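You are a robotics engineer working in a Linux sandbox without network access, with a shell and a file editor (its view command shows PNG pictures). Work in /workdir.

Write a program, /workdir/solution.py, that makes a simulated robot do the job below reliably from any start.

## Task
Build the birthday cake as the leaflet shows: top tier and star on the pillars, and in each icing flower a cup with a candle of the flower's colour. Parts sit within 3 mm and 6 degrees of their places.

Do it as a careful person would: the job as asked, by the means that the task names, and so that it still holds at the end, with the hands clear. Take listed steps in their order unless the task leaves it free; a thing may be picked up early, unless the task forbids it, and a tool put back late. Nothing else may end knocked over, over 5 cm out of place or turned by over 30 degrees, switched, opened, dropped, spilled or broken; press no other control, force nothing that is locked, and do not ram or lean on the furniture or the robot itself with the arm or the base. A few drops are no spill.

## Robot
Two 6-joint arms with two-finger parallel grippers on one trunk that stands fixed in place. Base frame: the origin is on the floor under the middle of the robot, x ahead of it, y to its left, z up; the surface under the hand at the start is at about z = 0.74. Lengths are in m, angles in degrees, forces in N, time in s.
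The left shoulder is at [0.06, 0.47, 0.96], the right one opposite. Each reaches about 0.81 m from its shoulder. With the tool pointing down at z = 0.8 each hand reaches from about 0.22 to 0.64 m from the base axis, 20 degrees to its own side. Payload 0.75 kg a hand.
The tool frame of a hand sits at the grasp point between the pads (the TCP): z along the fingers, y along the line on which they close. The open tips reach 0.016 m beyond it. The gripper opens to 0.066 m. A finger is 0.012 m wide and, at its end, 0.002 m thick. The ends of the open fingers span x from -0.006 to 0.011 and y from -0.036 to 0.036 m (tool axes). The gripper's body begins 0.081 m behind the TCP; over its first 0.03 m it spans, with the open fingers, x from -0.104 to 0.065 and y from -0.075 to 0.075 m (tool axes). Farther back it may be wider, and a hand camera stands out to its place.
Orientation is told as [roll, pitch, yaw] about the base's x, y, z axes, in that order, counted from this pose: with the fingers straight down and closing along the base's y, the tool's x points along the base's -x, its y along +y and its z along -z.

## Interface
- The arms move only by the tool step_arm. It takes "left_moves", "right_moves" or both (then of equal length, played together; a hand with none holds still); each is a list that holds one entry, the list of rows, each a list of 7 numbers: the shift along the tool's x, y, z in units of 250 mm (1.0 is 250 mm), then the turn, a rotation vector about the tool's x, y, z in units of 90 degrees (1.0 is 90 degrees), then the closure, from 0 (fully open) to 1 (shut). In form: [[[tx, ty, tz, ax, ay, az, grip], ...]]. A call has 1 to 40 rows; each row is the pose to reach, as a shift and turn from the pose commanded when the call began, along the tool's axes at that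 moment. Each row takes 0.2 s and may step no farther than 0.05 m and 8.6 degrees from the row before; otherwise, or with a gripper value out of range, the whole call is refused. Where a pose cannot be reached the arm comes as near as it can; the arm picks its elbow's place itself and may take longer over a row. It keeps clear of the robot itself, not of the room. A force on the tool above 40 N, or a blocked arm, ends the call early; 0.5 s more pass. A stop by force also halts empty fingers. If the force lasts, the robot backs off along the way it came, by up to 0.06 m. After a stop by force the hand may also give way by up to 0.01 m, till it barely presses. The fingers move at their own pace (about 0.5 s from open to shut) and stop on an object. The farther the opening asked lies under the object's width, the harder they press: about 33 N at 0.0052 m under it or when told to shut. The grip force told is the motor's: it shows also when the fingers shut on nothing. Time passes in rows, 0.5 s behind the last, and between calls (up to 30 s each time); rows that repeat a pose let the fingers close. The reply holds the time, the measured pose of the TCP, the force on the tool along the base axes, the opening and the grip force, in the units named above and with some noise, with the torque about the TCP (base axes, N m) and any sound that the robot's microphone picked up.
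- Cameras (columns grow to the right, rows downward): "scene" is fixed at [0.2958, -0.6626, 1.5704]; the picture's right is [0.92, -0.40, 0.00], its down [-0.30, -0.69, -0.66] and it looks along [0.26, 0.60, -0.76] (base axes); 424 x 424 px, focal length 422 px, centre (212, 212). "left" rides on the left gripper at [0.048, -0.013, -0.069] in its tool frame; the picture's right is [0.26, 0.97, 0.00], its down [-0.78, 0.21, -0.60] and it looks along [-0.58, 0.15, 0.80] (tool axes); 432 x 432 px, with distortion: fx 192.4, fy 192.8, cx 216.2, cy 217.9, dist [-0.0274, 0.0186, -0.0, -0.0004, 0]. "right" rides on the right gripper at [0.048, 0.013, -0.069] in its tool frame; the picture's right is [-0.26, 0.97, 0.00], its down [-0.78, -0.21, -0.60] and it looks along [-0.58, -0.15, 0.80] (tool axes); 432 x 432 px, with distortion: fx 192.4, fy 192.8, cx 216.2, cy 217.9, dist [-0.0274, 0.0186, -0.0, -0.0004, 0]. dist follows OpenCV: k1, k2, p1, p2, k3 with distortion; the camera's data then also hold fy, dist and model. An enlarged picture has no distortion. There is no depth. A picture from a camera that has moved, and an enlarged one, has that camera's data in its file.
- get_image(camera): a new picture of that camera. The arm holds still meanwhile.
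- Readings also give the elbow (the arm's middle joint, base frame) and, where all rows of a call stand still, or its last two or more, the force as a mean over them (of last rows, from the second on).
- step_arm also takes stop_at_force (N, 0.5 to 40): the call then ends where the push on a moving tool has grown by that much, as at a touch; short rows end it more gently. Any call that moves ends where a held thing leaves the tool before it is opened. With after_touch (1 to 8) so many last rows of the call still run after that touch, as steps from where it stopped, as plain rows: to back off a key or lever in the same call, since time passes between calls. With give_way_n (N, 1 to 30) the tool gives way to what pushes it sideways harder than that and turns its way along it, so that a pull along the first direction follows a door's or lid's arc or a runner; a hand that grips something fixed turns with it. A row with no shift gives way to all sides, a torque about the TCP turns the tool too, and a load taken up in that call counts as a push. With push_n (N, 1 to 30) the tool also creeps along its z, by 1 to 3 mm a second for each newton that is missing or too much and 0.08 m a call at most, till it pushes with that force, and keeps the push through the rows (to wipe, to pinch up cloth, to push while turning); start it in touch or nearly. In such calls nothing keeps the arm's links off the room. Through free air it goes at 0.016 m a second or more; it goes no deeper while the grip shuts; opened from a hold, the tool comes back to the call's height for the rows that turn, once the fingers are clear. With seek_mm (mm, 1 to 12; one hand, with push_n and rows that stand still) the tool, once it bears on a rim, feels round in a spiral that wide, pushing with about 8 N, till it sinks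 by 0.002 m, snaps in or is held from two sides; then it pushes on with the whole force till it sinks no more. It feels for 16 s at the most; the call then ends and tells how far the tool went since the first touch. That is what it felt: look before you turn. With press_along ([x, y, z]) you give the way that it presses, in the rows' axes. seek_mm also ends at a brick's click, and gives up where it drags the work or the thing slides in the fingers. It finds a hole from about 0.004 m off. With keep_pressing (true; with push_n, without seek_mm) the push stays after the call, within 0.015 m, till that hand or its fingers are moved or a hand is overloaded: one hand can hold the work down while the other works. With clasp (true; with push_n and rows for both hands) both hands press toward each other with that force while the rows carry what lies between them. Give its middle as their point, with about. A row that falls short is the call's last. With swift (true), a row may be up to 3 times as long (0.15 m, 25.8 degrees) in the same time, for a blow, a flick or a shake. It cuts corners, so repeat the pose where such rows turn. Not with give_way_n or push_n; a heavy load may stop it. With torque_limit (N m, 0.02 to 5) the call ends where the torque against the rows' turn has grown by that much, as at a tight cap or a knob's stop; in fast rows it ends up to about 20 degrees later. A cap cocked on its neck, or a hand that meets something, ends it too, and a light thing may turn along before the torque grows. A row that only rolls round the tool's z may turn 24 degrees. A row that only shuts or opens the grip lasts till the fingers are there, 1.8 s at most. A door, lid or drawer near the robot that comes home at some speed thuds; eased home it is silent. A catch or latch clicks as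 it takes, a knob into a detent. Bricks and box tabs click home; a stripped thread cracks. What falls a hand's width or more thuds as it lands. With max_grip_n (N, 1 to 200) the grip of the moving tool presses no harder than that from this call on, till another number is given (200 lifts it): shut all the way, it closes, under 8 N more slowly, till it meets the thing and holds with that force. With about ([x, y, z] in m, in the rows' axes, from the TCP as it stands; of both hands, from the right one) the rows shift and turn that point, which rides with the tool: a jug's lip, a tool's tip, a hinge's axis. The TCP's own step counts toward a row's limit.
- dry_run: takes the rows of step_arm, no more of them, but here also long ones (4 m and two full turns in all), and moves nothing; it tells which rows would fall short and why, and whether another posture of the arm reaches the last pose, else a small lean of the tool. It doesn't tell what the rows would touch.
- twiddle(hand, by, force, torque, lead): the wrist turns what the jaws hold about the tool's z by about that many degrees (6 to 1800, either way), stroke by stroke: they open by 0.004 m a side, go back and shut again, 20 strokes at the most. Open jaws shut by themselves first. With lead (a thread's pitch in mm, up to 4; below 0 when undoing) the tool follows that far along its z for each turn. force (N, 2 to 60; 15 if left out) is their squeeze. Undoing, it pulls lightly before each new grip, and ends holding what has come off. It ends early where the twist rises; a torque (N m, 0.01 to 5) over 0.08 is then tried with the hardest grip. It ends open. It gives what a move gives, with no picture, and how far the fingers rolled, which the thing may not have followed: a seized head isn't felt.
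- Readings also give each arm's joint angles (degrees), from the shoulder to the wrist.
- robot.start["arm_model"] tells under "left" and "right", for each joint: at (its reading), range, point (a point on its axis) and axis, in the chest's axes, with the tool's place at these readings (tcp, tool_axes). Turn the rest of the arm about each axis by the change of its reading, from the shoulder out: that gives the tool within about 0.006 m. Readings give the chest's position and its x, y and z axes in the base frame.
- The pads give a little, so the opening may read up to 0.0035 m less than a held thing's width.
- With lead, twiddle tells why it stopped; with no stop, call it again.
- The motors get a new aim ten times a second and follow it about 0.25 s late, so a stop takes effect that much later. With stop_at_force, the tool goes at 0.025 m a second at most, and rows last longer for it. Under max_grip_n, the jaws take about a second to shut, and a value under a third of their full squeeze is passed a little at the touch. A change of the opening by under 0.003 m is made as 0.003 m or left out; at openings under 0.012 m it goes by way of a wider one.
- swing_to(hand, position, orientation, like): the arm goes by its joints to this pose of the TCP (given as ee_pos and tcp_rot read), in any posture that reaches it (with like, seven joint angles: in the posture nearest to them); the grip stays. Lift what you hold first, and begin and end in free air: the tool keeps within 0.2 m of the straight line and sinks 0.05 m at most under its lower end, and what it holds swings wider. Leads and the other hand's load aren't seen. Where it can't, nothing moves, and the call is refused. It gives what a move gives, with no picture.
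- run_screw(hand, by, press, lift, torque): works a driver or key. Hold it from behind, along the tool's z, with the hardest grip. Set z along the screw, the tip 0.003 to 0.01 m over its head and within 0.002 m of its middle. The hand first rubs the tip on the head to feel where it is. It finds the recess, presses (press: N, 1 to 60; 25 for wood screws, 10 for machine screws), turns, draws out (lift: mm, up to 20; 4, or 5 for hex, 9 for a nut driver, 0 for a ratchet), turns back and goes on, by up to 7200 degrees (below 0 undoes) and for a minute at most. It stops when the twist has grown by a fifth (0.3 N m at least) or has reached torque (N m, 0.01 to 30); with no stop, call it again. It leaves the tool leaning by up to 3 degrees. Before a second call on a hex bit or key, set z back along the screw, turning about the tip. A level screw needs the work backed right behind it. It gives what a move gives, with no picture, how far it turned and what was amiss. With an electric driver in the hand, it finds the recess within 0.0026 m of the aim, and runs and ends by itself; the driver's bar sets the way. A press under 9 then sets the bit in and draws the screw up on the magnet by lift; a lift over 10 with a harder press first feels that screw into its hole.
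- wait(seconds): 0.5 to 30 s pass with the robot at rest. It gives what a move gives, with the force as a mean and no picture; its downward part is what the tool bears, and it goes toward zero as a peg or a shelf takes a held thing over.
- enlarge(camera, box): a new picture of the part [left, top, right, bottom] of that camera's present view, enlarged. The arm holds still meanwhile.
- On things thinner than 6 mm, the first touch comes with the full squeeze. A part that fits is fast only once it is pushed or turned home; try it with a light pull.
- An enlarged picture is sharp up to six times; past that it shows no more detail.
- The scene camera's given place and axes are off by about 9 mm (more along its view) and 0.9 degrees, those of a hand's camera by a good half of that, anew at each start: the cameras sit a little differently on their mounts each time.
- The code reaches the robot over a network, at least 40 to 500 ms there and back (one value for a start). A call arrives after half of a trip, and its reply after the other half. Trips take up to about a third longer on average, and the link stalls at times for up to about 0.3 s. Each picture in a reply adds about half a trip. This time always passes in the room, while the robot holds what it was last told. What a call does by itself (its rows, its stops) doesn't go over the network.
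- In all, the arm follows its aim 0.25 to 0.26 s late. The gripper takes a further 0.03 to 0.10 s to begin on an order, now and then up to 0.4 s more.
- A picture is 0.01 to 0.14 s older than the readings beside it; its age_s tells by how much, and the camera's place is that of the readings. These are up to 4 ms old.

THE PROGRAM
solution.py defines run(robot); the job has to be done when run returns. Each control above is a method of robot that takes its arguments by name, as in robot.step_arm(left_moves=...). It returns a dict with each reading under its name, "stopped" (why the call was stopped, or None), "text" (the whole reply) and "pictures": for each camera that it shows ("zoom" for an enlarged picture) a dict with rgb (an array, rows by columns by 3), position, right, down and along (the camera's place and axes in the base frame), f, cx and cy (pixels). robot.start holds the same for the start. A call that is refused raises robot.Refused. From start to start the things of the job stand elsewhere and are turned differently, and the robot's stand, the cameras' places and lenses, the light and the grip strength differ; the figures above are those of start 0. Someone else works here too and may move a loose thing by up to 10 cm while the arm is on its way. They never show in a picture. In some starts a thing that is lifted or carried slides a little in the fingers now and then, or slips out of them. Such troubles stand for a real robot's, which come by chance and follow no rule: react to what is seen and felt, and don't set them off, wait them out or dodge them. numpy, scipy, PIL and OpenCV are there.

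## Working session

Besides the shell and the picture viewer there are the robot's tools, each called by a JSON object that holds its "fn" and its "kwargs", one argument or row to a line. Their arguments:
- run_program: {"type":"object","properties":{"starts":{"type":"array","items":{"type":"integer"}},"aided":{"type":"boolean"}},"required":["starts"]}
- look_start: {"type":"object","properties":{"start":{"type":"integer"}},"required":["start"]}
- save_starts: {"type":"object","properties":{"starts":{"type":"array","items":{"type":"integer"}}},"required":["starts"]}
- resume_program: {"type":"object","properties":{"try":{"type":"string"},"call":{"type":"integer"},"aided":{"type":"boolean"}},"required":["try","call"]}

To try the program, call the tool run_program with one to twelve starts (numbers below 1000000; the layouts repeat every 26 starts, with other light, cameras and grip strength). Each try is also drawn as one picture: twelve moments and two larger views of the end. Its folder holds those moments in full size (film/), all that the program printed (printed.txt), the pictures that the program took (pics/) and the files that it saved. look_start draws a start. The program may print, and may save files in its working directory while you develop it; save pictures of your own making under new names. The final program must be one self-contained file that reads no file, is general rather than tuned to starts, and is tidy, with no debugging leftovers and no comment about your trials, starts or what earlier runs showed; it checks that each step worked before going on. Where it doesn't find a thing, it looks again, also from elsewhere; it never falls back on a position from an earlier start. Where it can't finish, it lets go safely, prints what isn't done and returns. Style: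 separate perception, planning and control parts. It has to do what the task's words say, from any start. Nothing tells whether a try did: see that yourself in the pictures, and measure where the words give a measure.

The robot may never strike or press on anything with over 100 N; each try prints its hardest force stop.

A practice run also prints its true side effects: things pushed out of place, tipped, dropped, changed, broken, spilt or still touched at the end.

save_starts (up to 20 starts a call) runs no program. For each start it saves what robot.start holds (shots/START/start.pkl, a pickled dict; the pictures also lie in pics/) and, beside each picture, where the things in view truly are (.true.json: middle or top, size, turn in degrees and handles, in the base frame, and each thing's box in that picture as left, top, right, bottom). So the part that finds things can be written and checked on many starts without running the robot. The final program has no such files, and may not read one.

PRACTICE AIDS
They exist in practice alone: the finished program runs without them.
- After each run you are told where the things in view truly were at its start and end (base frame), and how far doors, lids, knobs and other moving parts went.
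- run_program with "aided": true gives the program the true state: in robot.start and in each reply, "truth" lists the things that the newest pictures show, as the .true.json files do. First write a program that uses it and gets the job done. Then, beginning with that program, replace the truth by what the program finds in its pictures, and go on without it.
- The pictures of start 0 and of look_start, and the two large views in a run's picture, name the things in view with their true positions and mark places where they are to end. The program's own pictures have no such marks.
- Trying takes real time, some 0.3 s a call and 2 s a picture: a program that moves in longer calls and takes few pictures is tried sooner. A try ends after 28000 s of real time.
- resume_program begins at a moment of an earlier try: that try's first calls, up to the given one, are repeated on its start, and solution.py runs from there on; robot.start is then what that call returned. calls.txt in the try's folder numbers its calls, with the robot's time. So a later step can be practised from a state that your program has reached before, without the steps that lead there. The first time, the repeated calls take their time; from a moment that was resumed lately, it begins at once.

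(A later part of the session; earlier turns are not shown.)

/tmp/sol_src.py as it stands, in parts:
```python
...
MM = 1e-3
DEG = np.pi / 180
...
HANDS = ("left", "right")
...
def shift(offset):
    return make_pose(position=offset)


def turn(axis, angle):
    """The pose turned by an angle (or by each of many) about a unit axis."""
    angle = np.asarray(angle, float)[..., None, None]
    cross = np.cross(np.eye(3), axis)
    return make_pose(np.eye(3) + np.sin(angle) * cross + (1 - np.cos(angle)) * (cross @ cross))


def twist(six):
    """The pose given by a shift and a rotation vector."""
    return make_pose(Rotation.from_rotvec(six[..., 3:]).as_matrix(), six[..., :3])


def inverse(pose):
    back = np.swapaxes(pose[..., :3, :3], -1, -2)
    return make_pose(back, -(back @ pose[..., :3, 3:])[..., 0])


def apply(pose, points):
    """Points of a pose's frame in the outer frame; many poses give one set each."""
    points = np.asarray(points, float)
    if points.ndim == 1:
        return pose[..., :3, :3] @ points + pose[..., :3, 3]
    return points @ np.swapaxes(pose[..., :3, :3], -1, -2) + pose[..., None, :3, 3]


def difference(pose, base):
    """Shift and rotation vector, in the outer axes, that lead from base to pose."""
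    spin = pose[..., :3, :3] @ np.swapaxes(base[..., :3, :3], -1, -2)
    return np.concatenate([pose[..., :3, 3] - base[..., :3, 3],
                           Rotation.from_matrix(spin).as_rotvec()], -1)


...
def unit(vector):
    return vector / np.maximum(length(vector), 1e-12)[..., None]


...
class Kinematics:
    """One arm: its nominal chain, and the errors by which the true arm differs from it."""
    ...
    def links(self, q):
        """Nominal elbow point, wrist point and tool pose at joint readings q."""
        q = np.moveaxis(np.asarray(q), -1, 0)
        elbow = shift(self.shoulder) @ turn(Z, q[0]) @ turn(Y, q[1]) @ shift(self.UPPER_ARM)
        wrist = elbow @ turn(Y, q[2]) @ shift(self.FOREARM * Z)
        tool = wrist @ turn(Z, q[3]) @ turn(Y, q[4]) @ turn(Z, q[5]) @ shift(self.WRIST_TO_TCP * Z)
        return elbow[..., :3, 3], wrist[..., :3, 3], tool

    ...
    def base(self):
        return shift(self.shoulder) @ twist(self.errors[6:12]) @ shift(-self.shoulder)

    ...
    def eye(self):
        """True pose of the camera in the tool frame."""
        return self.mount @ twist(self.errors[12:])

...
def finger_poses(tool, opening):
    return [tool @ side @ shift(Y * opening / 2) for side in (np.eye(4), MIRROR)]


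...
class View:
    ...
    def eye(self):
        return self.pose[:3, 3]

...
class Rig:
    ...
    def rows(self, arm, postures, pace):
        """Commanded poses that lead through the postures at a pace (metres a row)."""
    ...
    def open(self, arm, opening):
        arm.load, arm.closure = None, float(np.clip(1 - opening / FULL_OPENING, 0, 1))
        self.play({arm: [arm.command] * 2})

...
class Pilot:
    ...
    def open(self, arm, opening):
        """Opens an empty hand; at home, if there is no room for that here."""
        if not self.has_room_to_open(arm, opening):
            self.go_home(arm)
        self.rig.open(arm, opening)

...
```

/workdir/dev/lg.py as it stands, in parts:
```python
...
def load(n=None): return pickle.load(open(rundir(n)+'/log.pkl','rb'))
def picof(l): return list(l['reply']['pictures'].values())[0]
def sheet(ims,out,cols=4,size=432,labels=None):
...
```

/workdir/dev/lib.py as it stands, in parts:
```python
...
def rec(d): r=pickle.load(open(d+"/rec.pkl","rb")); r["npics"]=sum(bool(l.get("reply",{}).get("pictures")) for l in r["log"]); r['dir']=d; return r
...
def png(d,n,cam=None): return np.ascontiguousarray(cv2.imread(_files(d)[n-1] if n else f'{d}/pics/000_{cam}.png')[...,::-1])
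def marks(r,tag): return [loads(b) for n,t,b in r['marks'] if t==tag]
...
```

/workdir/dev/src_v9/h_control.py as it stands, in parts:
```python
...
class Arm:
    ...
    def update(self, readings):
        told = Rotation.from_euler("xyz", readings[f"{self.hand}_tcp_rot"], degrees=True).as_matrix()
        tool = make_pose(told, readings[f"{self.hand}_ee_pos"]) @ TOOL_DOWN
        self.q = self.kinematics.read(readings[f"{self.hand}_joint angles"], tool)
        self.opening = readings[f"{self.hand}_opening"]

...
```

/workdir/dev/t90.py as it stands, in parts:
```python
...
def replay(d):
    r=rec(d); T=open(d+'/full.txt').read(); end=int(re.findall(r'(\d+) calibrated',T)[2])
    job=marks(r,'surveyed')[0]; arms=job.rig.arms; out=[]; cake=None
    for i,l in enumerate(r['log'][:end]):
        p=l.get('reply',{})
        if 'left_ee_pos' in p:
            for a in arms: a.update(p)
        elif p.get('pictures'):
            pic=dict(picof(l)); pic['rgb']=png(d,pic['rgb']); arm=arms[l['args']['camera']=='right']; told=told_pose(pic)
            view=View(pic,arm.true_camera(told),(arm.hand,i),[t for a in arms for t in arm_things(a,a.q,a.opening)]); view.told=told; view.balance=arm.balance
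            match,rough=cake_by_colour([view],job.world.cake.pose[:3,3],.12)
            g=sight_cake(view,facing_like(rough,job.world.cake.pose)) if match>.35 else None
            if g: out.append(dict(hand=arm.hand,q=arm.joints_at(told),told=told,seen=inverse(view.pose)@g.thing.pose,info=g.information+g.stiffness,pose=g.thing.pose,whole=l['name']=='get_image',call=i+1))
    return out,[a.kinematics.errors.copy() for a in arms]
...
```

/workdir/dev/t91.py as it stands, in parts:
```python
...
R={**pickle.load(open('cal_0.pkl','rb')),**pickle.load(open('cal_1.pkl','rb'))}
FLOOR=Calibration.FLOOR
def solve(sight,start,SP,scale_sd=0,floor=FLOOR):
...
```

View /workdir/pics/o.png

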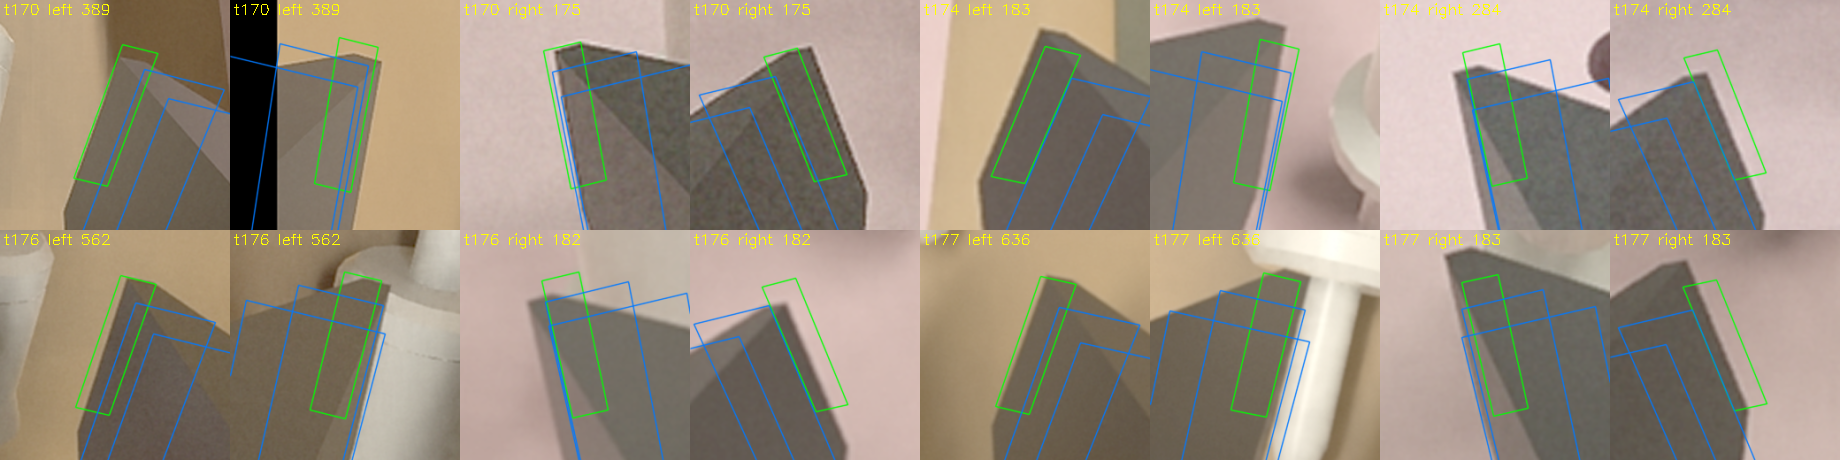

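```bash
cd /workdir/dev; cat > t93.py <<'E'
from t91 import *
# model selection for the kinematic errors, linearised
def chain(k,q,dq=0,dl=np.zeros((4,3)),dr=np.zeros((4,3))):
    q=np.moveaxis(q+k.errors[:6]+dq,-1,0); T=[twist(np.r_[a,b]) for a,b in zip(dl,dr)]
    e=shift(k.shoulder)@turn(Z,q[0])@T[0]@turn(Y,q[1])@shift(k.UPPER_ARM)@T[1]
    w=e@turn(Y,q[2])@shift(k.FOREARM*Z)@T[2]
    return k.base()@w@turn(Z,q[3])@turn(Y,q[4])@T[3]@turn(Z,q[5])@shift(k.WRIST_TO_TCP*Z)
def torques(k,q):
    el,wr,tool=k.links(q); out=apply(turn(Z,q[...,0]),X); fa=unit(wr-el); com=apply(tool,np.array([0,0,-.12]))
    side=np.cross(Z,out); w=lambda ax,p,ms:sum(m*(np.cross(c-p,-Z)*ax).sum(-1) for m,c in ms)
    hand=[(10,com)]; ax5=unit(np.cross(fa,tool[...,:3,2]))
    return np.stack([0*q[:,0],w(side,k.shoulder,hand+[(7.4,el),(4,wr)]),w(side,el,hand+[(4,wr)]),w(fa,wr,hand),w(ax5,wr,hand),w(tool[...,:3,2],tool[...,:3,3],[(10,apply(tool,.02*X))])],-1)
@functools.lru_cache(None)
def dirs(name):
    r=rec('/workdir/runs/'+name); out={}
    for h in HANDS:
        k=Kinematics(h); prev=np.array(r['start'][h+'_joint angles']); s=np.zeros(7)
        for i,l in enumerate(r['log'][:200]):
            p=l.get('reply',{})
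            if h+'_joint angles' in p:
                now=np.array(p[h+'_joint angles']); s=np.where(abs(now-prev)>.5,np.sign(now-prev),s); prev=now
            out[h,i+1]=s[[0,1,3,4,5,6]]*k.signs
    return out
def feats(k,q,s):
    F={}; I=np.eye(6); t=torques(k,q)
    for j in range(6):
        if j: F[f'sag{j+1}']=dict(dq=np.outer(t[:,j],I[j])*DEG/np.array([1,10,3,1,1,.2])[j])
        if j>2: F[f'gsign{j+1}']=dict(dq=np.outer(np.tanh(t[:,j]/.1),I[j])*DEG)
        F[f'gain{j+1}']=dict(dq=np.outer(q[:,j],I[j])*DEG); F[f'play{j+1}']=dict(dq=np.outer(s[:,j],I[j])*DEG)
        F[f'sin{j+1}']=dict(dq=np.outer(np.sin(q[:,j]),I[j])*DEG); F[f'cos{j+1}']=dict(dq=np.outer(np.cos(q[:,j]),I[j])*DEG)
        F[f'sinn{j+1}']=dict(dq=np.outer(np.sin(2*q[:,j]),I[j])*DEG); F[f'coss{j+1}']=dict(dq=np.outer(np.cos(2*q[:,j]),I[j])*DEG)
    for a in range(4):
        for b in range(3):
            m=np.zeros((4,3)); m[a,b]=1; F[f'len{a}{"xyz"[b]}']=dict(dl=m*3*MM); F[f'rot{a}{"xyz"[b]}']=dict(dr=m*.5*DEG)
    return F
def prepare(name,SP):
    sight,start=R[name]; e,res,offs,cov=solve(sight,start,SP,0); cols={}; at=38
    for n,h in enumerate(HANDS):
        k=Kinematics(h); k.errors=e[n]; own=[s for s in sight if s['hand']==h]; q=np.array([s['q'] for s in own]); seen=np.array([s['seen'] for s in own])
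        w=np.array([np.linalg.cholesky(np.linalg.inv(np.linalg.inv(s['info'])+FLOOR)).T for s in own]); base=chain(k,q)@k.eye()@seen
        o=(w@offs[n][...,None])[...,0]; rob=(1+(o**2).mean(1,keepdims=True)/9)**-.25
        for f,a in feats(k,q,np.array([dirs(name)[h,s['call']] for s in own])).items():
            c=np.zeros(len(res.fun)); c[at:at+6*len(q)]=((w@difference(chain(k,q,**{x:v*.01 for x,v in a.items()})@k.eye()@seen,base)[...,None])[...,0]*rob).ravel()*100; cols.setdefault(f,[]).append(c)
        at+=6*len(q)
    return res.fun,res.jac,cols,res.x
def fit(P,names):
    f,J,cols,x=P; E=np.array([c for n in names for c in cols[n]]).reshape(-1,len(f)).T; m=E.shape[1]
    A=np.block([[J,E],[np.zeros((m,J.shape[1])),np.eye(m)]]); b=-np.r_[f,np.zeros(m)]; v=np.linalg.lstsq(A,b,rcond=None)[0]
    return ((A@v-b)**2).sum(),np.linalg.slogdet(A.T@A)[1],v[J.shape[1]:],x+v[:J.shape[1]]
if __name__=='__main__':
    SP=Kinematics.SPREAD.copy(); SP[14]=7*MM
    PP={n:prepare(n,SP) for n in sorted(R)}; pickle.dump(PP,open('/tmp/pp.pkl','wb')); chosen=[]
    for it in range(6):
        b=np.mean([fit(P,chosen)[:2] for P in PP.values()],0); print('base',chosen,b); out=[]
        for f in next(iter(PP.values()))[2]:
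            if f in chosen: continue
            o=[fit(P,chosen+[f]) for P in PP.values()]; v=np.concatenate([x[2][-2:] for x in o])
            out.append((np.mean([x[0]+x[1] for x in o])-b.sum(),np.mean([x[0] for x in o])-b[0],f,v.mean(),v.std()))
        out.sort(); print(*['  %.1f %.1f %s %.2f+-%.2f\n'%o for o in out[:5]]); chosen.append(out[0][2])
E
time OMP_NUM_THREADS=1 python3 t93.py
```

```text
base [] [117.635 275.1  ]
  -7.1 -10.2 rot1y -0.01+-0.69
   -7.0 -9.1 rot2z -0.07+-0.77
   -6.8 -10.4 rot0z -0.11+-0.59
   -6.8 -9.7 rot0y -0.03+-0.68
   -6.0 -8.3 rot3y 0.03+-0.81

base ['rot1y'] [107.479 278.181]
  -5.3 -8.5 rot0z -0.15+-0.57
   -3.7 -5.5 rot2z -0.14+-0.70
   -3.3 -4.8 rot3y 0.04+-0.78
   -1.3 -2.8 rot0y 0.01+-0.65
   -1.3 -4.5 len1x 0.12+-0.62

base ['rot1y', 'rot0z'] [ 98.967 281.44 ]
  -3.0 -4.4 rot3y 0.06+-0.77
   -1.6 -2.7 rot2z -0.03+-0.69
   -0.4 -1.8 rot0y -0.02+-0.55
   -0.3 -3.4 len1x 0.10+-0.58
   -0.3 -0.5 rot3z -0.04+-0.47

base ['rot1y', 'rot0z', 'rot3y'] [ 94.543 282.815]
  -1.1 -2.1 rot2z -0.03+-0.64
   -0.3 -1.2 len3z -0.14+-0.54
   -0.2 -0.3 rot3z -0.04+-0.38
   0.3 -0.9 rot0y -0.03+-0.45
   0.8 -2.1 len1x 0.12+-0.47

base ['rot1y', 'rot0z', 'rot3y', 'rot2z'] [ 92.401 283.899]
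  -0.2 -1.1 len3z -0.13+-0.53
   -0.2 -0.3 rot3z -0.04+-0.38
   0.5 -0.7 rot0y -0.04+-0.42
   0.8 -2.1 len1x 0.12+-0.46
   1.2 -0.4 len0z -0.06+-0.29

base ['rot1y', 'rot0z', 'rot3y', 'rot2z', 'len3z'] [ 91.335 284.795]
  -0.2 -0.3 rot3z -0.04+-0.38
   0.3 -0.8 rot0y -0.03+-0.43
   0.7 -2.2 len1x 0.13+-0.48
   1.2 -0.4 len0z -0.07+-0.29
   1.5 -4.2 len0x -0.03+-0.37

real	0m15.789s
user	0m15.234s
sys	0m0.448s
```

```bash
cd /workdir/dev; cat > t94.py <<'E'
from t91 import *
SP=Kinematics.SPREAD.copy(); SP[14]=7*MM
for name in sys.argv[1:]:
    sight,start=R[name]; e,res,offs,cov=solve(sight,start,SP,0); print(name,2*res.cost,'prior',(res.x[:36]**2).sum())
    for n,h in enumerate(HANDS):
        print(h,(e[n][:6]/DEG).round(1),(e[n][6:9]/MM).round(1),(e[n][9:12]/DEG).round(2),'sd base',(np.sqrt(np.diag(cov))[18*n+6:18*n+9]*3).round(1))
        for s,o in zip([s for s in sight if s['hand']==h],offs[n]):
            D=np.linalg.inv(s['info'])+FLOOR
            print('  ',s['call'],'W'*s['whole'],(s['q']/DEG).round().astype(int),(o[:3]/MM).round(1),(o[3:]/DEG).round(2),'chi %.0f'%(o@np.linalg.solve(D,o)),(np.sqrt(np.diag(D))/np.repeat([MM,DEG],3)).round(2)[[0,2,3]])
E
OMP_NUM_THREADS=1 python3 t94.py 051_start177 045_start113
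```

```text
051_start177 115.84442043138291 prior 23.247252274956015
left [ 0.7  0.4 -0.1 -2.9 -2.   4.3] [0.  1.5 1. ] [-0.14 -0.3   0.03] sd base [3.  2.1 0.5]
   33 W [-44  14  80 -23  59 -46] [ 0.4 -0.7 -1.1] [-0.33 -0.05  0.01] chi 3 [0.28 1.14 0.58]
   35  [ -39   19  102  -62   35 -141] [-0.1  0.2  0.3] [ 0.03 -0.05  0.1 ] chi 3 [0.13 0.28 0.13]
   37  [ -44   41   64  -33   61 -158] [-0.1  0.1  0.1] [ 0.04 -0.07 -0.  ] chi 3 [0.12 0.21 0.15]
   40  [ -73   53   42   35   79 -169] [ 0.3 -0.1  0. ] [ 0.   -0.05 -0.08] chi 9 [0.15 0.19 0.14]
   42  [-70  37  71  34  55 -22] [ 0.1  0.2 -0.2] [-0.01  0.09 -0.01] chi 6 [0.2  0.19 0.11]
   44  [-69  15 107  62  27 100] [ 0.2 -0.3  0. ] [-0.02 -0.09  0.07] chi 7 [0.17 0.28 0.15]
   46  [-70  38  68  33  56 159] [-0. -0. -0.] [ 0.02 -0.1   0.02] chi 0 [0.13 0.21 0.17]
   49  [-89  53  56  67  83 117] [ 0.  -0.1 -0.3] [ 0.05 -0.06  0.01] chi 6 [0.3  0.24 0.11]
   53  [-46  48  31 -15  90  96] [-0.  -0.2  0.1] [ 0.06  0.05 -0.13] chi 7 [0.13 0.27 0.15]
   55  [-49  31  81 -26  42 135] [-0.1  0.6  0. ] [0.08 0.01 0.02] chi 18 [0.12 0.2  0.12]
right [-0.6  0.1  0.3  0.8 -1.2 -1.1] [-0.  -1.5 -3.7] [ 0.04 -0.19 -0.02] sd base [3.  2.1 0.4]
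   8 W [ 17  -5 104  33  68  18] [ 0.4  0.3 -0.9] [0.15 0.35 0.14] chi 3 [0.32 1.24 0.51]
   10  [ 55  -3 123 -18  29  28] [-0.  -0.1  0.1] [-0.03  0.05  0.02] chi 1 [0.28 0.26 0.11]
   12  [ 72  18  93 -38  64 132] [0.1 0.1 0.3] [ 0.02  0.04 -0.03] chi 7 [0.26 0.27 0.13]
   14  [ 48  46  46   1  95 142] [-0.2  0.2  0. ] [ 0.08  0.06 -0.04] chi 9 [0.12 0.2  0.18]
   16  [ 76  58  33 -47 110 -73] [-0.2  0.1  0.1] [-0.04  0.03 -0.03] chi 1 [0.18 0.28 0.15]
   18  [ 79  33  79 -50  84 -69] [ 0.1 -0.1 -0.2] [-0.04  0.01 -0.02] chi 1 [0.2  0.28 0.15]
   20  [  75    6  124  -69   42 -164] [-0.3 -0.1  0.1] [0.06 0.07 0.05] chi 2 [0.29 0.26 0.12]
   23  [  42   11  115   26   24 -129] [-0.1 -0.1 -0.1] [ 0.03 -0.03  0.01] chi 3 [0.13 0.21 0.12]
   25  [  37   34   71   20   75 -133] [-0.   0.1 -0.2] [ 0.03 -0.03  0.01] chi 2 [0.14 0.22 0.16]
   28  [ 32  -3 135  80  21 127] [ 0.2  0.1 -0.1] [ 0.02 -0.04 -0.05] chi 2 [0.13 0.27 0.12]
   58 W [ 22  -3 103  32  65  22] [ 0.1  0.4 -0.8] [0.16 0.44 0.15] chi 2 [0.32 1.17 0.53]
   60  [ 76  54  39 -46 108 -69] [-0.   0.1  0.2] [-0.07  0.02 -0.04] chi 2 [0.19 0.29 0.15]
045_start113 464.85832812594293 prior 31.39490360947128
left [-2.5 -0.5  0.   6.1 -3.8  1.6] [-0.4 -4.2 -2.3] [ 0.26  0.24 -0.1 ] sd base [3.  2.2 0.7]
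   32 W [-34  20  69 -17  59 -59] [-0.1 -0.1 -0.5] [-0.02 -0.01  0.19] chi 3 [0.56 1.12 0.47]
   34  [ -29   29   84  -53   32 -164] [ 0.1 -0.6 -0.9] [-0.02 -0.17  0.18] chi 17 [0.13 0.27 0.13]
   36  [ -36   50   46  -21   56 -155] [ 0.4 -0.5 -0.4] [-0.07 -0.32  0.1 ] chi 25 [0.13 0.22 0.2 ]
   39  [ -63   56   36   42   74 -166] [-0.1  0.   0.3] [-0.13  0.07 -0.12] chi 4 [0.28 0.27 0.12]
   41  [ -57   34   77   46   42 -163] [-0.4 -0.1  0.4] [-0.14  0.01 -0.39] chi 26 [0.29 0.27 0.12]
   43  [-48  52  41  15  61   6] [-0.4  0.3  0. ] [-0.07  0.1  -0.02] chi 13 [0.18 0.19 0.11]
   45  [-26  55  31 -33  78  97] [ 1.1 -2.3  0.2] [-0.34 -0.07  0.27] chi 277 [0.13 0.24 0.11]
   47  [-41  37  58  -3  54 129] [ 0.2  1.1 -0.6] [ 0.04 -0.1   0.05] chi 131 [0.13 0.29 0.18]
   49  [-53  29  84  46  37  63] [ 0.1 -0.6  0.5] [-0.2  -0.06  0.08] chi 58 [0.22 0.27 0.13]
   51  [-62  54  38  42  73 150] [-0.4  0.3 -0.2] [ 0.03  0.1  -0.  ] chi 18 [0.22 0.29 0.15]
right [-0.6 -0.2 -0.3 -1.   0.4 -0.7] [ 0.4  4.2 -0.3] [-0.1   0.49 -0.03] sd base [3.  2.2 0.5]
   8 W [ 17  -6 104  34  68  18] [ 2.1  1.8 -3.1] [ 0.12 -0.15 -0.15] chi 7 [1.84 2.21 0.56]
   10  [20 31 82 58 53  0] [ 0.4  0.6 -0.4] [ 0.09 -0.04  0.07] chi 8 [0.17 0.26 0.12]
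   13  [40 35 74  2 36  0] [-0.1 -0.3 -0.5] [-0.08  0.05  0.02] chi 24 [0.17 0.18 0.11]
   15  [ 52  48  50 -29  62 107] [-0.3 -0.2  0.4] [-0.05  0.07 -0.15] chi 11 [0.19 0.2  0.12]
   18  [ 24  46  41  31  73 166] [-0.  -0.2 -0.2] [0.11 0.04 0.02] chi 3 [0.12 0.28 0.18]
   20  [ 24  24  94  59  32 147] [ 0.1 -0.1 -0.3] [ 0.07 -0.03 -0.03] chi 7 [0.14 0.26 0.13]
   23  [ 55  24  95 -57  31 169] [ 0.1 -0.1 -0.2] [-0.08  0.03 -0.08] chi 3 [0.29 0.26 0.12]
   25  [ 64  54  40 -48  83 -46] [-0.3  0.2  0.2] [-0.06  0.14 -0.1 ] chi 6 [0.25 0.27 0.13]
   27  [  23   44   47   32   71 -152] [-0.2  0.3  0.4] [ 0.2 -0.   0.1] chi 28 [0.12 0.26 0.14]
   29  [  54   23   94  -54   31 -150] [-0.1  0.4  0.8] [-0.08 -0.03  0.02] chi 33 [0.23 0.28 0.14]
   54 W [26 15 77 23 60 50] [ 0.8  1.2 -1.4] [ 0.25 -0.14  0.06] chi 7 [0.53 1.19 0.52]
   56  [  54   45   42  -28   72 -168] [0.1 0.  0.1] [-0.06  0.1   0.01] chi 1 [0.15 0.3  0.21]
```

```bash
cd /workdir/dev; grep -E "TRANSFER|confirm|slid|gripped|sits|examined" ../runs/051_start177/full.txt | sed 's/\(d\|c\|u\|f\): [^;]*; \?[-0-9.]* \?//g' | awk '/TRANSFER/{n=0} /slid/{n++; if(n>1) next} {print}' | cut -c1-110 | head -125
```

```text
None True
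None True
None True
None True
None True
None True
examined pink candle 0.59 501.8 180.0 775.5; pink True
examined pink candle 0.56 435.8 312.0 775.5; pink True
examined blue candle 0.47 501.8 248.0 775.5; blue True
examined blue candle 0.27 435.8 246.0 775.5; blue True
examined yellow candle 0.52 501.8 310.0 775.5; yellow True
examined yellow candle 0.43 435.8 182.0 775.5; yellow True
None True
None True
None True
None True
None True
None True
None True
@178 @178 178 TRANSFER right pillar 355.8 -296.6 789.1; pillar 445.7 -76.8 822.0; 0.30 0
183 confirm [0.86/126] 0.7 -0.1 -0.7 / -0.1 0.1 0.1;
193 gripped pillar -0.5 -0.0 -1.5 / -0.2 0.5 0.0; 0.0126
206 slid -1.6 -0.4 0.9 / -1.0 0.3 0.1; doubt 0.25
231 sits 0.5 0.1 -0.2; 0.41 0
@231 231 TRANSFER right pillar 359.3 -351.2 789.3; pillar 404.7 -44.5 822.6; 0.31 0
238 confirm [0.86/110] 0.6 0.1 -0.4 / -0.0 -0.1 -0.2;
247 gripped pillar 0.6 0.5 -0.5 / -0.2 0.2 -0.1; 0.0126
259 slid -1.3 0.1 1.1 / -0.4 0.3 0.0; doubt 0.21
291 sits 0.1 0.1 -0.3; 0.37 0
@291 291 TRANSFER right pillar 296.0 -300.2 789.3; pillar 415.3 -117.2 822.6; 0.32 0
296 confirm [0.84/119] 0.1 0.4 -0.3 / 0.0 -0.0 0.2;
305 gripped pillar 0.3 0.2 -0.5 / 0.2 -0.6 0.2; 0.0126
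318 slid -0.8 0.6 -1.5 / 0.8 -0.6 0.1; doubt 0.21
342 sits 0.2 0.0 -0.2; 0.16 0
@342 342 TRANSFER right pillar 299.4 -355.2 789.1; pillar 374.0 -86.1 822.0; 0.33 0
347 confirm [0.86/120] 0.6 0.1 -0.0 / -0.0 0.1 0.1;
356 gripped pillar -0.5 0.4 -0.6 / -0.3 -0.1 -0.4; 0.0126
369 slid -1.0 0.8 0.9 / -0.3 0.3 -0.0; doubt 0.21
395 sits 0.2 -0.5 -0.3; 0.46 0
@395 395 TRANSFER left cup 512.6 435.2 746.8; cup 344.8 -73.1 823.2; 0.40 0
401 confirm [0.96/154] 0.2 0.1 0.7 / 2.1 0.6 0.2;
408 gripped cup 0.4 0.8 -0.2 / -0.0 -0.8 -0.2; 0.0137
422 slid 2.7 -0.5 -2.3 / -4.0 -5.7 0.2; doubt 0.08197
452 sits -0.1 0.2 -0.7; 0.50 0
@452 452 TRANSFER left cup 436.5 429.8 746.6; cup 449.4 -28.6 821.8; 0.79 0
458 confirm [0.93/141] -0.3 0.1 0.5 / 0.1 -0.2 -0.1;
465 gripped cup 2.2 -1.6 0.4 / -0.3 -0.2 -0.2; 0.0137
480 slid 1.5 1.6 -1.1 / -2.6 -3.1 0.9; doubt 0.22
499 sits 0.1 0.2 -0.7; 0.59 0
@499 499 TRANSFER left cup 451.4 127.2 746.3; HAND 425.3 -15.7 948.1; 1.19 2
507 confirm [0.94/126] 0.3 0.1 -0.1 / -0.3 -1.3 0.4;
515 gripped cup 0.3 -0.5 -0.1 / 0.4 0.3 0.2; 0.0134
537 gripped cup -0.4 0.8 -0.2 / -0.3 0.0 0.2; 0.0146
@540 540 TRANSFER right cup 428.3 -14.3 945.9; cup 434.3 -141.8 823.1; 0.24 0
547 slid -3.2 -1.6 -2.4 / -14.0 6.1 -0.2; doubt 0.20
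572 sits 0.5 0.1 -0.7; 0.83 0
@572 572 TRANSFER left cup 241.5 180.5 746.7; HAND 407.8 -13.7 1021.0; 1.68 2
576 confirm [0.87/159] 0.2 0.2 -0.4 / 0.1 -0.2 0.2;
583 gripped cup -0.0 -0.7 0.7 / 0.2 -0.2 -0.2; 0.0134
605 gripped cup 2.9 -0.7 -2.2 / -0.5 0.3 0.0; 0.0146
@608 608 TRANSFER right cup 408.4 -13.5 1018.6; cup 383.8 -20.7 822.0; 0.43 0
614 slid 0.5 -1.1 2.0 / 0.1 0.7 -0.0; doubt 0.08771
631 sits 0.1 -0.1 -0.6; 0.21 0
@631 631 TRANSFER left cup 243.6 397.0 747.0; HAND 425.3 -19.9 1028.9; 0.71 1
636 confirm [0.91/121] 0.3 -0.1 -0.6 / 0.8 0.3 -0.1;
644 gripped cup -0.8 0.8 -0.1 / -0.2 -0.3 -0.4; 0.0025
668 gripped cup 0.8 0.5 0.1 / -0.3 -0.2 -0.2; 0.0134
@671 671 TRANSFER right cup 428.5 -18.9 1030.9; cup 369.9 -133.5 822.5; 0.11 0
677 slid 1.2 1.7 0.9 / 3.2 6.6 -0.2; doubt 0.43
696 sits 0.1 0.2 -0.9; 0.48 0
@696 696 TRANSFER left cup 238.7 292.0 746.5; HAND 418.0 -11.1 1022.7; 0.89 1
700 confirm [0.91/126] 0.0 -0.5 -0.4 / 0.1 -0.0 -0.1;
708 gripped cup -0.8 -0.2 -0.4 / -0.5 -0.8 -0.1; 0.0025
729 gripped cup -0.3 -0.4 -0.5 / 0.6 -0.8 0.0; 0.0146
@732 732 TRANSFER right cup 417.3 -12.9 1024.9; cup 474.6 -88.6 821.8; 0.49 0
738 slid 1.1 -3.0 0.0 / -0.3 2.1 0.0; doubt 0.25
769 sits 0.6 -0.1 -0.8; 1.05 0
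@769 769 TRANSFER right plate 472.1 -319.1 774.3; plate 409.8 -81.7 870.0; 0.15 0
775 confirm [0.07/148] -0.6 0.0 -0.4 / -0.5 0.3 -2.2;
None True
@808 808 TRANSFER right plate 386.2 -324.4 774.8; plate 409.8 -81.7 870.0; 0.16 0
812 confirm [0.90/150] 0.1 0.0 0.2 / 0.0 0.0 -0.0;
819 gripped plate 0.6 -0.5 -0.4 / -0.5 0.2 -0.0; 0.0104
832 slid -1.5 -0.1 -2.5 / -0.7 -0.9 1.8; doubt 0.073
854 sits 0.8 -0.8 0.2; 0.15 0.01372
@854 854 TRANSFER right tier 359.5 -428.8 783.9; tier 409.6 -81.3 874.1; 0.28 0
859 confirm [0.85/131] -0.7 0.2 1.7 / -0.3 0.5 15.7;
867 gripped tier -0.5 -0.3 0.2 / -0.1 0.0 0.4; 0.0571
880 slid -1.2 -0.8 -0.3 / -0.4 -0.5 -0.6; doubt 0.09267
905 sits 0.6 -0.1 -0.1; 0.21 0
@905 905 TRANSFER right star 509.4 -416.8 772.7; star 409.5 -81.3 920.2; 0.24 0
911 confirm [0.89/154] -1.0 -0.8 1.2 / -0.2 0.2 -0.1;
918 gripped star 0.0 -0.6 -1.4 / 0.7 -1.2 -0.0; 0.0042
930 slid -0.5 0.6 -3.1 / 1.0 -1.3 0.5; doubt 0.08761
955 sits -0.2 -0.6 -0.2; 3.91 -0.55
@955 955 TRANSFER left candle 500.5 181.1 775.9; pink candle 449.3 -28.4 823.9; 0.23 0
960 confirm [0.94/126] 0.2 0.4 -1.0 / 0.0 0.1 0.0;
968 gripped candle 0.3 0.3 -0.2 / 0.1 0.2 0.0; 0.0045
983 slid 0.8 1.3 1.2 / 0.4 -0.6 -0.0; doubt 0.06965
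1004 sits 0.2 -0.4 -0.6; 0.11 0
@1004 1004 TRANSFER left candle 436.9 311.6 774.6; pink candle 369.3 -133.6 823.5; 0.26 0
1010 confirm [0.95/125] -1.8 -1.1 0.3 / 0.3 -0.2 0.0;
1017 gripped candle 0.4 0.2 -0.6 / 0.1 -1.3 0.1; 0.0045
1032 slid -1.1 0.7 1.3 / 0.4 -0.3 -0.0; doubt 0.06892
1050 sits -0.3 0.2 -0.3; 0.13 0
@1050 1050 TRANSFER left candle 500.7 245.7 775.6; blue candle 383.5 -20.8 823.1; 0.23 0
1056 confirm [0.73/34] 0.8 0.6 0.0 / -0.1 0.3 -0.0;
1064 gripped candle -0.2 0.3 -1.1 / 0.3 0.4 0.3; 0.0045
1078 slid 0.6 0.5 1.2 / -0.7 0.0 0.0; doubt 0.65
1094 sits 0.9 -0.3 -0.4; 0.76 0
@1094 1094 TRANSFER left candle 435.7 246.4 775.3; HAND 406.6 -33.4 980.7; 0.62 2
1102 confirm [0.61/15] 0.0 1.2 -0.2 / 0.5 0.2 0.0;
1109 gripped candle 0.4 -0.0 -0.7 / 0.3 0.2 0.0; 0.0045
1133 gripped candle 1.4 1.1 -0.9 / -0.3 -0.4 0.2; 0.0045
@1136 1136 TRANSFER right candle 416.2 -15.6 1009.4; blue candle 435.3 -141.9 823.7; 0.12 1
1144 slid 1.6 -2.0 3.0 / -0.2 -1.0 -0.0; doubt 0.27
1168 sits 1.0 -0.3 -0.5; 0.56 0
@1168 1168 TRANSFER left candle 501.2 311.2 775.5; yellow candle 344.5 -73.0 823.2; 0.23 0
1174 confirm [0.81/35] -0.4 0.1 -0.1 / -0.1 -0.3 -0.0;
1184 gripped candle -0.7 -0.1 -1.0 / 0.1 -0.7 0.4; 0.0042
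1198 slid 1.3 -0.2 -0.1 / 0.5 -0.8 0.1; doubt 0.42
1219 sits 0.2 -0.4 -0.4; 0.11 0
@1219 1219 TRANSFER right candle 435.5 181.5 775.3; yellow candle 474.7 -90.0 823.3; 1.01 1
1227 confirm [0.73/28] 1.1 0.7 0.3 / -0.3 0.2 -0.0;
1234 gripped candle 0.2 0.2 -0.8 / 0.4 -0.0 -0.1; 0.0045
```

```bash
cd /workdir/dev; cat > t95.py <<'E'
from t91 import *
# fingertip silhouettes in whole pictures with open fingers, warped so that the modelled tips lie at fixed places
def tips(k,opening): return [apply(inverse(k.eye())@f,np.array([4,0,16])*MM) for f in finger_poses(np.eye(4),opening)]
def patches(name,h,e):
    d='/workdir/runs/'+name; r=rec(d); k=Kinematics(h); k.errors=e; op=None; out=[]
    for l in r['log'][:260]:
        p=l.get('reply',{})
        if 'left_ee_pos' in p: op=p[h+'_opening']
        elif l['name']=='get_image' and l['args']['camera']==h and op and op>.0655:
            pic=picof(l); im=png(d,pic['rgb']).astype(np.float32).mean(2); K=np.array([[pic['f'],0,pic['cx']-.5],[0,pic['fy'],pic['cy']-.5],[0,0,1]]); row=[]
            for f in finger_poses(np.eye(4),.066):
                T=inverse(k.eye())@f; c=apply(T,np.array([4,0,16])*MM); u=T[:3,1]*np.sign(f[1,1]); v=unit(np.cross(c,u))
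                a,b=np.meshgrid(np.arange(-60,61)*.2*MM,np.arange(-40,101)*.2*MM); P=c+a[...,None]*u+b[...,None]*v
                px=cv2.projectPoints(P.reshape(-1,3),np.zeros(3),np.zeros(3),K,np.array(pic['dist'],float))[0].reshape(*a.shape,2).astype(np.float32)
                row.append(cv2.remap(im,px[...,0],px[...,1],cv2.INTER_CUBIC))
            out.append(row)
    out=np.array(out); m=np.percentile(out,80,axis=0); res=[]
    for x in m:
        x=np.log(x+10); lo,hi=np.percentile(x,[12,75]); res.append(np.clip((x-lo)/(hi-lo),0,1).astype(np.float32))
    return res
if __name__=='__main__':
    SP=Kinematics.SPREAD.copy(); SP[14]=7*MM; out={}
    for name in sorted(R):
        e=solve(*R[name],SP,0)[0]
        for n,h in enumerate(HANDS): out[name,h]=(e[n],patches(name,h,e[n]))
    pickle.dump(out,open('/tmp/tips.pkl','wb'))
    keys=[k for k in out if k[0].startswith('051')]
    sheet([(np.hstack(out[k][1])*255).astype(np.uint8) for k in keys],'/workdir/pics/o.png',8,200,[k[0][-3:]+k[1][0] for k in keys])
E
time OMP_NUM_THREADS=1 python3 t95.py
```

```text
real	0m20.719s
user	0m18.958s
sys	0m1.348s
```

View /workdir/pics/o.png

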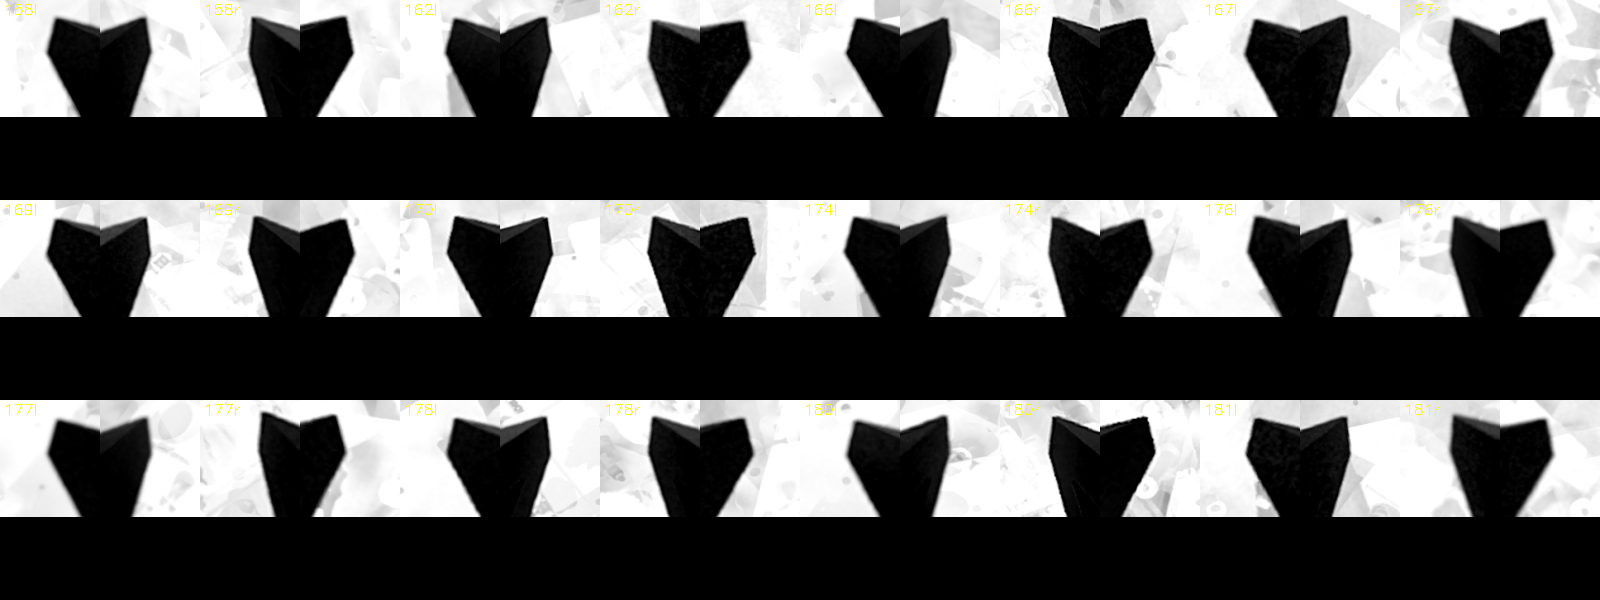

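```bash
cd /workdir/dev; cat > t96.py <<'E'
from lib import *
O=pickle.load(open('/tmp/tips.pkl','rb')); rows=[]
for h in HANDS:
    keys=[k for k in O if k[1]==h]; ref=[np.median([O[k][1][f] for k in keys],axis=0).astype(np.float32) for f in (0,1)]
    for k in keys:
        sh=[]
        for f in (0,1):
            g=lambda x:cv2.GaussianBlur(np.clip(x,.25,.7),(0,0),2)
            m=cv2.matchTemplate(cv2.resize(g(O[k][1][f]),None,fx=4,fy=4),cv2.resize(g(ref[f])[15:-40,18:-18],None,fx=4,fy=4),cv2.TM_CCOEFF_NORMED); y,x=np.unravel_index(m.argmax(),m.shape); sh.append([(x/4-18)*.2,(y/4-15)*.2])
        sh=np.array(sh); e=O[k][0]; sep=(sh[0,0]-sh[1,0])/66*110
        rows.append((sep,sh[:,0].mean(),sh[:,1].mean(),*(e[:6]/DEG),*(e[6:9]/MM),*(e[9:12]/DEG),*(e[12:15]/MM),*(e[15:]/DEG),h=='left'))
        if abs(sep)>1.5: print(k,np.round(rows[-1][:3],1),(e[6:9]/MM).round(1),(e[12:15]/MM).round(1),(e[:6]/DEG).round(1))
A=np.array(rows); print(A[:,:3].std(0)); print(np.corrcoef(A.T)[:3].round(2))
B=np.c_[A[:,11],A[:,17],np.ones(len(A))]; c=np.linalg.lstsq(B,A[:,0],rcond=None)[0]; print(c,(B@c-A[:,0]).std())
E
python3 t96.py
```

```text
('045_start113', 'left') [-2.2 -0.2 -0.7] [-0.4 -4.2 -2.3] [ 0.2 -1.7  0.1] [-2.5 -0.5  0.   6.1 -3.8  1.6]
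('045_start116', 'left') [1.6 0.1 0.6] [-0.2 -0.  -0.5] [ 0.   2.1 -6.3] [-0.8 -0.1 -0.   1.2 -2.  -1.8]
('045_start113', 'right') [ 1.5 -0.2  0.3] [ 0.4  4.2 -0.3] [-3.3  4.4  2.4] [-0.6 -0.2 -0.3 -1.   0.4 -0.7]
('051_start177', 'right') [ 6.8  0.1 -0.8] [-0.  -1.5 -3.7] [  4.1   0.9 -19.6] [-0.6  0.1  0.3  0.8 -1.2 -1.1]
[0.996 0.135 0.284]
[[ 1.    0.05  0.13  0.06  0.16  0.17 -0.11 -0.22 -0.   -0.11  0.05 -0.23 -0.12 -0.15  0.06  0.1   0.21 -0.38 -0.04 -0.11 -0.13 -0.13]
 [ 0.05  1.   -0.17 -0.06 -0.02  0.16  0.02 -0.07  0.03 -0.07  0.05 -0.02 -0.01 -0.04 -0.06 -0.01 -0.04 -0.09  0.09  0.12  0.13 -0.06]
 [ 0.13 -0.17  1.    0.22  0.17 -0.24 -0.23 -0.18  0.05 -0.09  0.01  0.21 -0.2   0.03  0.22 -0.21 -0.19 -0.03 -0.12  0.05  0.15  0.02]]
[-0.217 -0.061 -0.081] 0.9048756362723019
```

```bash
cd /workdir/dev; cat > t97.py <<'E'
from t91 import *
for name in [n for n in sorted(R) if n.startswith('051')]+['045_start113']:
    r=rec('/workdir/runs/'+name); job=marks(r,'surveyed')[0]
    for a in job.rig.arms:
        p=r['start']['pictures'][a.hand]; o=np.array(a.camera_offsets)
        print(name[-3:],a.hand[0],p['f'],p['fy'],p['cx'],p['cy'],p['dist'],(np.median(o,0)/MM).round(1),(o.std(0)/MM).round(1))
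E
python3 t97.py
```

```text
158 l 192.4 192.8 216.2 217.9 [-0.027  0.019 -0.    -0.     0.   ] [ 0.2  0.4 -0.6] [0.3 0.3 0.3]
158 r 192.4 192.8 216.2 217.9 [-0.027  0.019 -0.    -0.     0.   ] [-0.1 -0.5 -1.1] [0.3 0.3 0.4]
162 l 192.4 192.8 216.2 217.9 [-0.027  0.019 -0.    -0.     0.   ] [ 0.3  0.4 -0.8] [0.4 0.4 0.5]
162 r 192.4 192.8 216.2 217.9 [-0.027  0.019 -0.    -0.     0.   ] [ 0.2 -0.3 -2.1] [0.6 0.9 0.7]
166 l 192.4 192.8 216.2 217.9 [-0.027  0.019 -0.    -0.     0.   ] [ 0.4  0.2 -0.7] [0.5 0.6 0.7]
166 r 192.4 192.8 216.2 217.9 [-0.027  0.019 -0.    -0.     0.   ] [-0.3 -0.3 -1.2] [0.5 0.6 0.4]
167 l 192.4 192.8 216.2 217.9 [-0.027  0.019 -0.    -0.     0.   ] [ 0.1 -0.5 -0.7] [0.4 0.6 0.5]
167 r 192.4 192.8 216.2 217.9 [-0.027  0.019 -0.    -0.     0.   ] [-0.3  0.5 -1.4] [0.3 0.5 0.5]
169 l 192.4 192.8 216.2 217.9 [-0.027  0.019 -0.    -0.     0.   ] [ 0.4 -0.2 -0.6] [0.3 0.5 0.6]
169 r 192.4 192.8 216.2 217.9 [-0.027  0.019 -0.    -0.     0.   ] [-0.5  0.1 -1.2] [0.5 0.5 0.6]
170 l 192.4 192.8 216.2 217.9 [-0.027  0.019 -0.    -0.     0.   ] [-0.1 -0.6 -0.7] [0.4 0.4 0.4]
170 r 192.4 192.8 216.2 217.9 [-0.027  0.019 -0.    -0.     0.   ] [-0.   0.6 -1.4] [0.3 0.3 0.5]
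174 l 192.4 192.8 216.2 217.9 [-0.027  0.019 -0.    -0.     0.   ] [ 0.4 -0.2 -0.5] [0.4 0.3 0.4]
174 r 192.4 192.8 216.2 217.9 [-0.027  0.019 -0.    -0.     0.   ] [-0.4  0.1 -1.2] [0.2 0.3 0.3]
176 l 192.4 192.8 216.2 217.9 [-0.027  0.019 -0.    -0.     0.   ] [-0.   0.6 -0.9] [0.4 0.4 0.7]
176 r 192.4 192.8 216.2 217.9 [-0.027  0.019 -0.    -0.     0.   ] [ 0.2 -0.4 -1.5] [0.3 0.5 0.5]
177 l 192.4 192.8 216.2 217.9 [-0.027  0.019 -0.    -0.     0.   ] [-0.4  0.3 -0.6] [0.4 0.4 0.4]
177 r 192.4 192.8 216.2 217.9 [-0.027  0.019 -0.    -0.     0.   ] [ 0.4 -0.4 -5.4] [3.6 3.9 1.5]
178 l 192.4 192.8 216.2 217.9 [-0.027  0.019 -0.    -0.     0.   ] [ 0.4  0.2 -0.7] [0.5 0.4 0.6]
178 r 192.4 192.8 216.2 217.9 [-0.027  0.019 -0.    -0.     0.   ] [-0.3 -0.2 -1.4] [0.3 0.5 0.7]
180 l 192.4 192.8 216.2 217.9 [-0.027  0.019 -0.    -0.     0.   ] [ 0.4 -0.2 -0.6] [0.3 0.4 0.5]
180 r 192.4 192.8 216.2 217.9 [-0.027  0.019 -0.    -0.     0.   ] [-0.4  0.1 -1.1] [0.5 0.4 0.4]
181 l 192.4 192.8 216.2 217.9 [-0.027  0.019 -0.    -0.     0.   ] [-0.5 -0.3 -0.6] [0.4 0.5 0.6]
181 r 192.4 192.8 216.2 217.9 [-0.027  0.019 -0.    -0.     0.   ] [ 0.5  0.4 -1.5] [0.5 0.4 0.5]
113 l 192.4 192.8 216.2 217.9 [-0.027  0.019 -0.    -0.     0.   ] [ 0.3  0.2 -0.5] [0.2 0.4 0.4]
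113 r 192.4 192.8 216.2 217.9 [-0.027  0.019 -0.    -0.     0.   ] [-0.3 -0.3 -1. ] [0.2 0.3 0.3]
```

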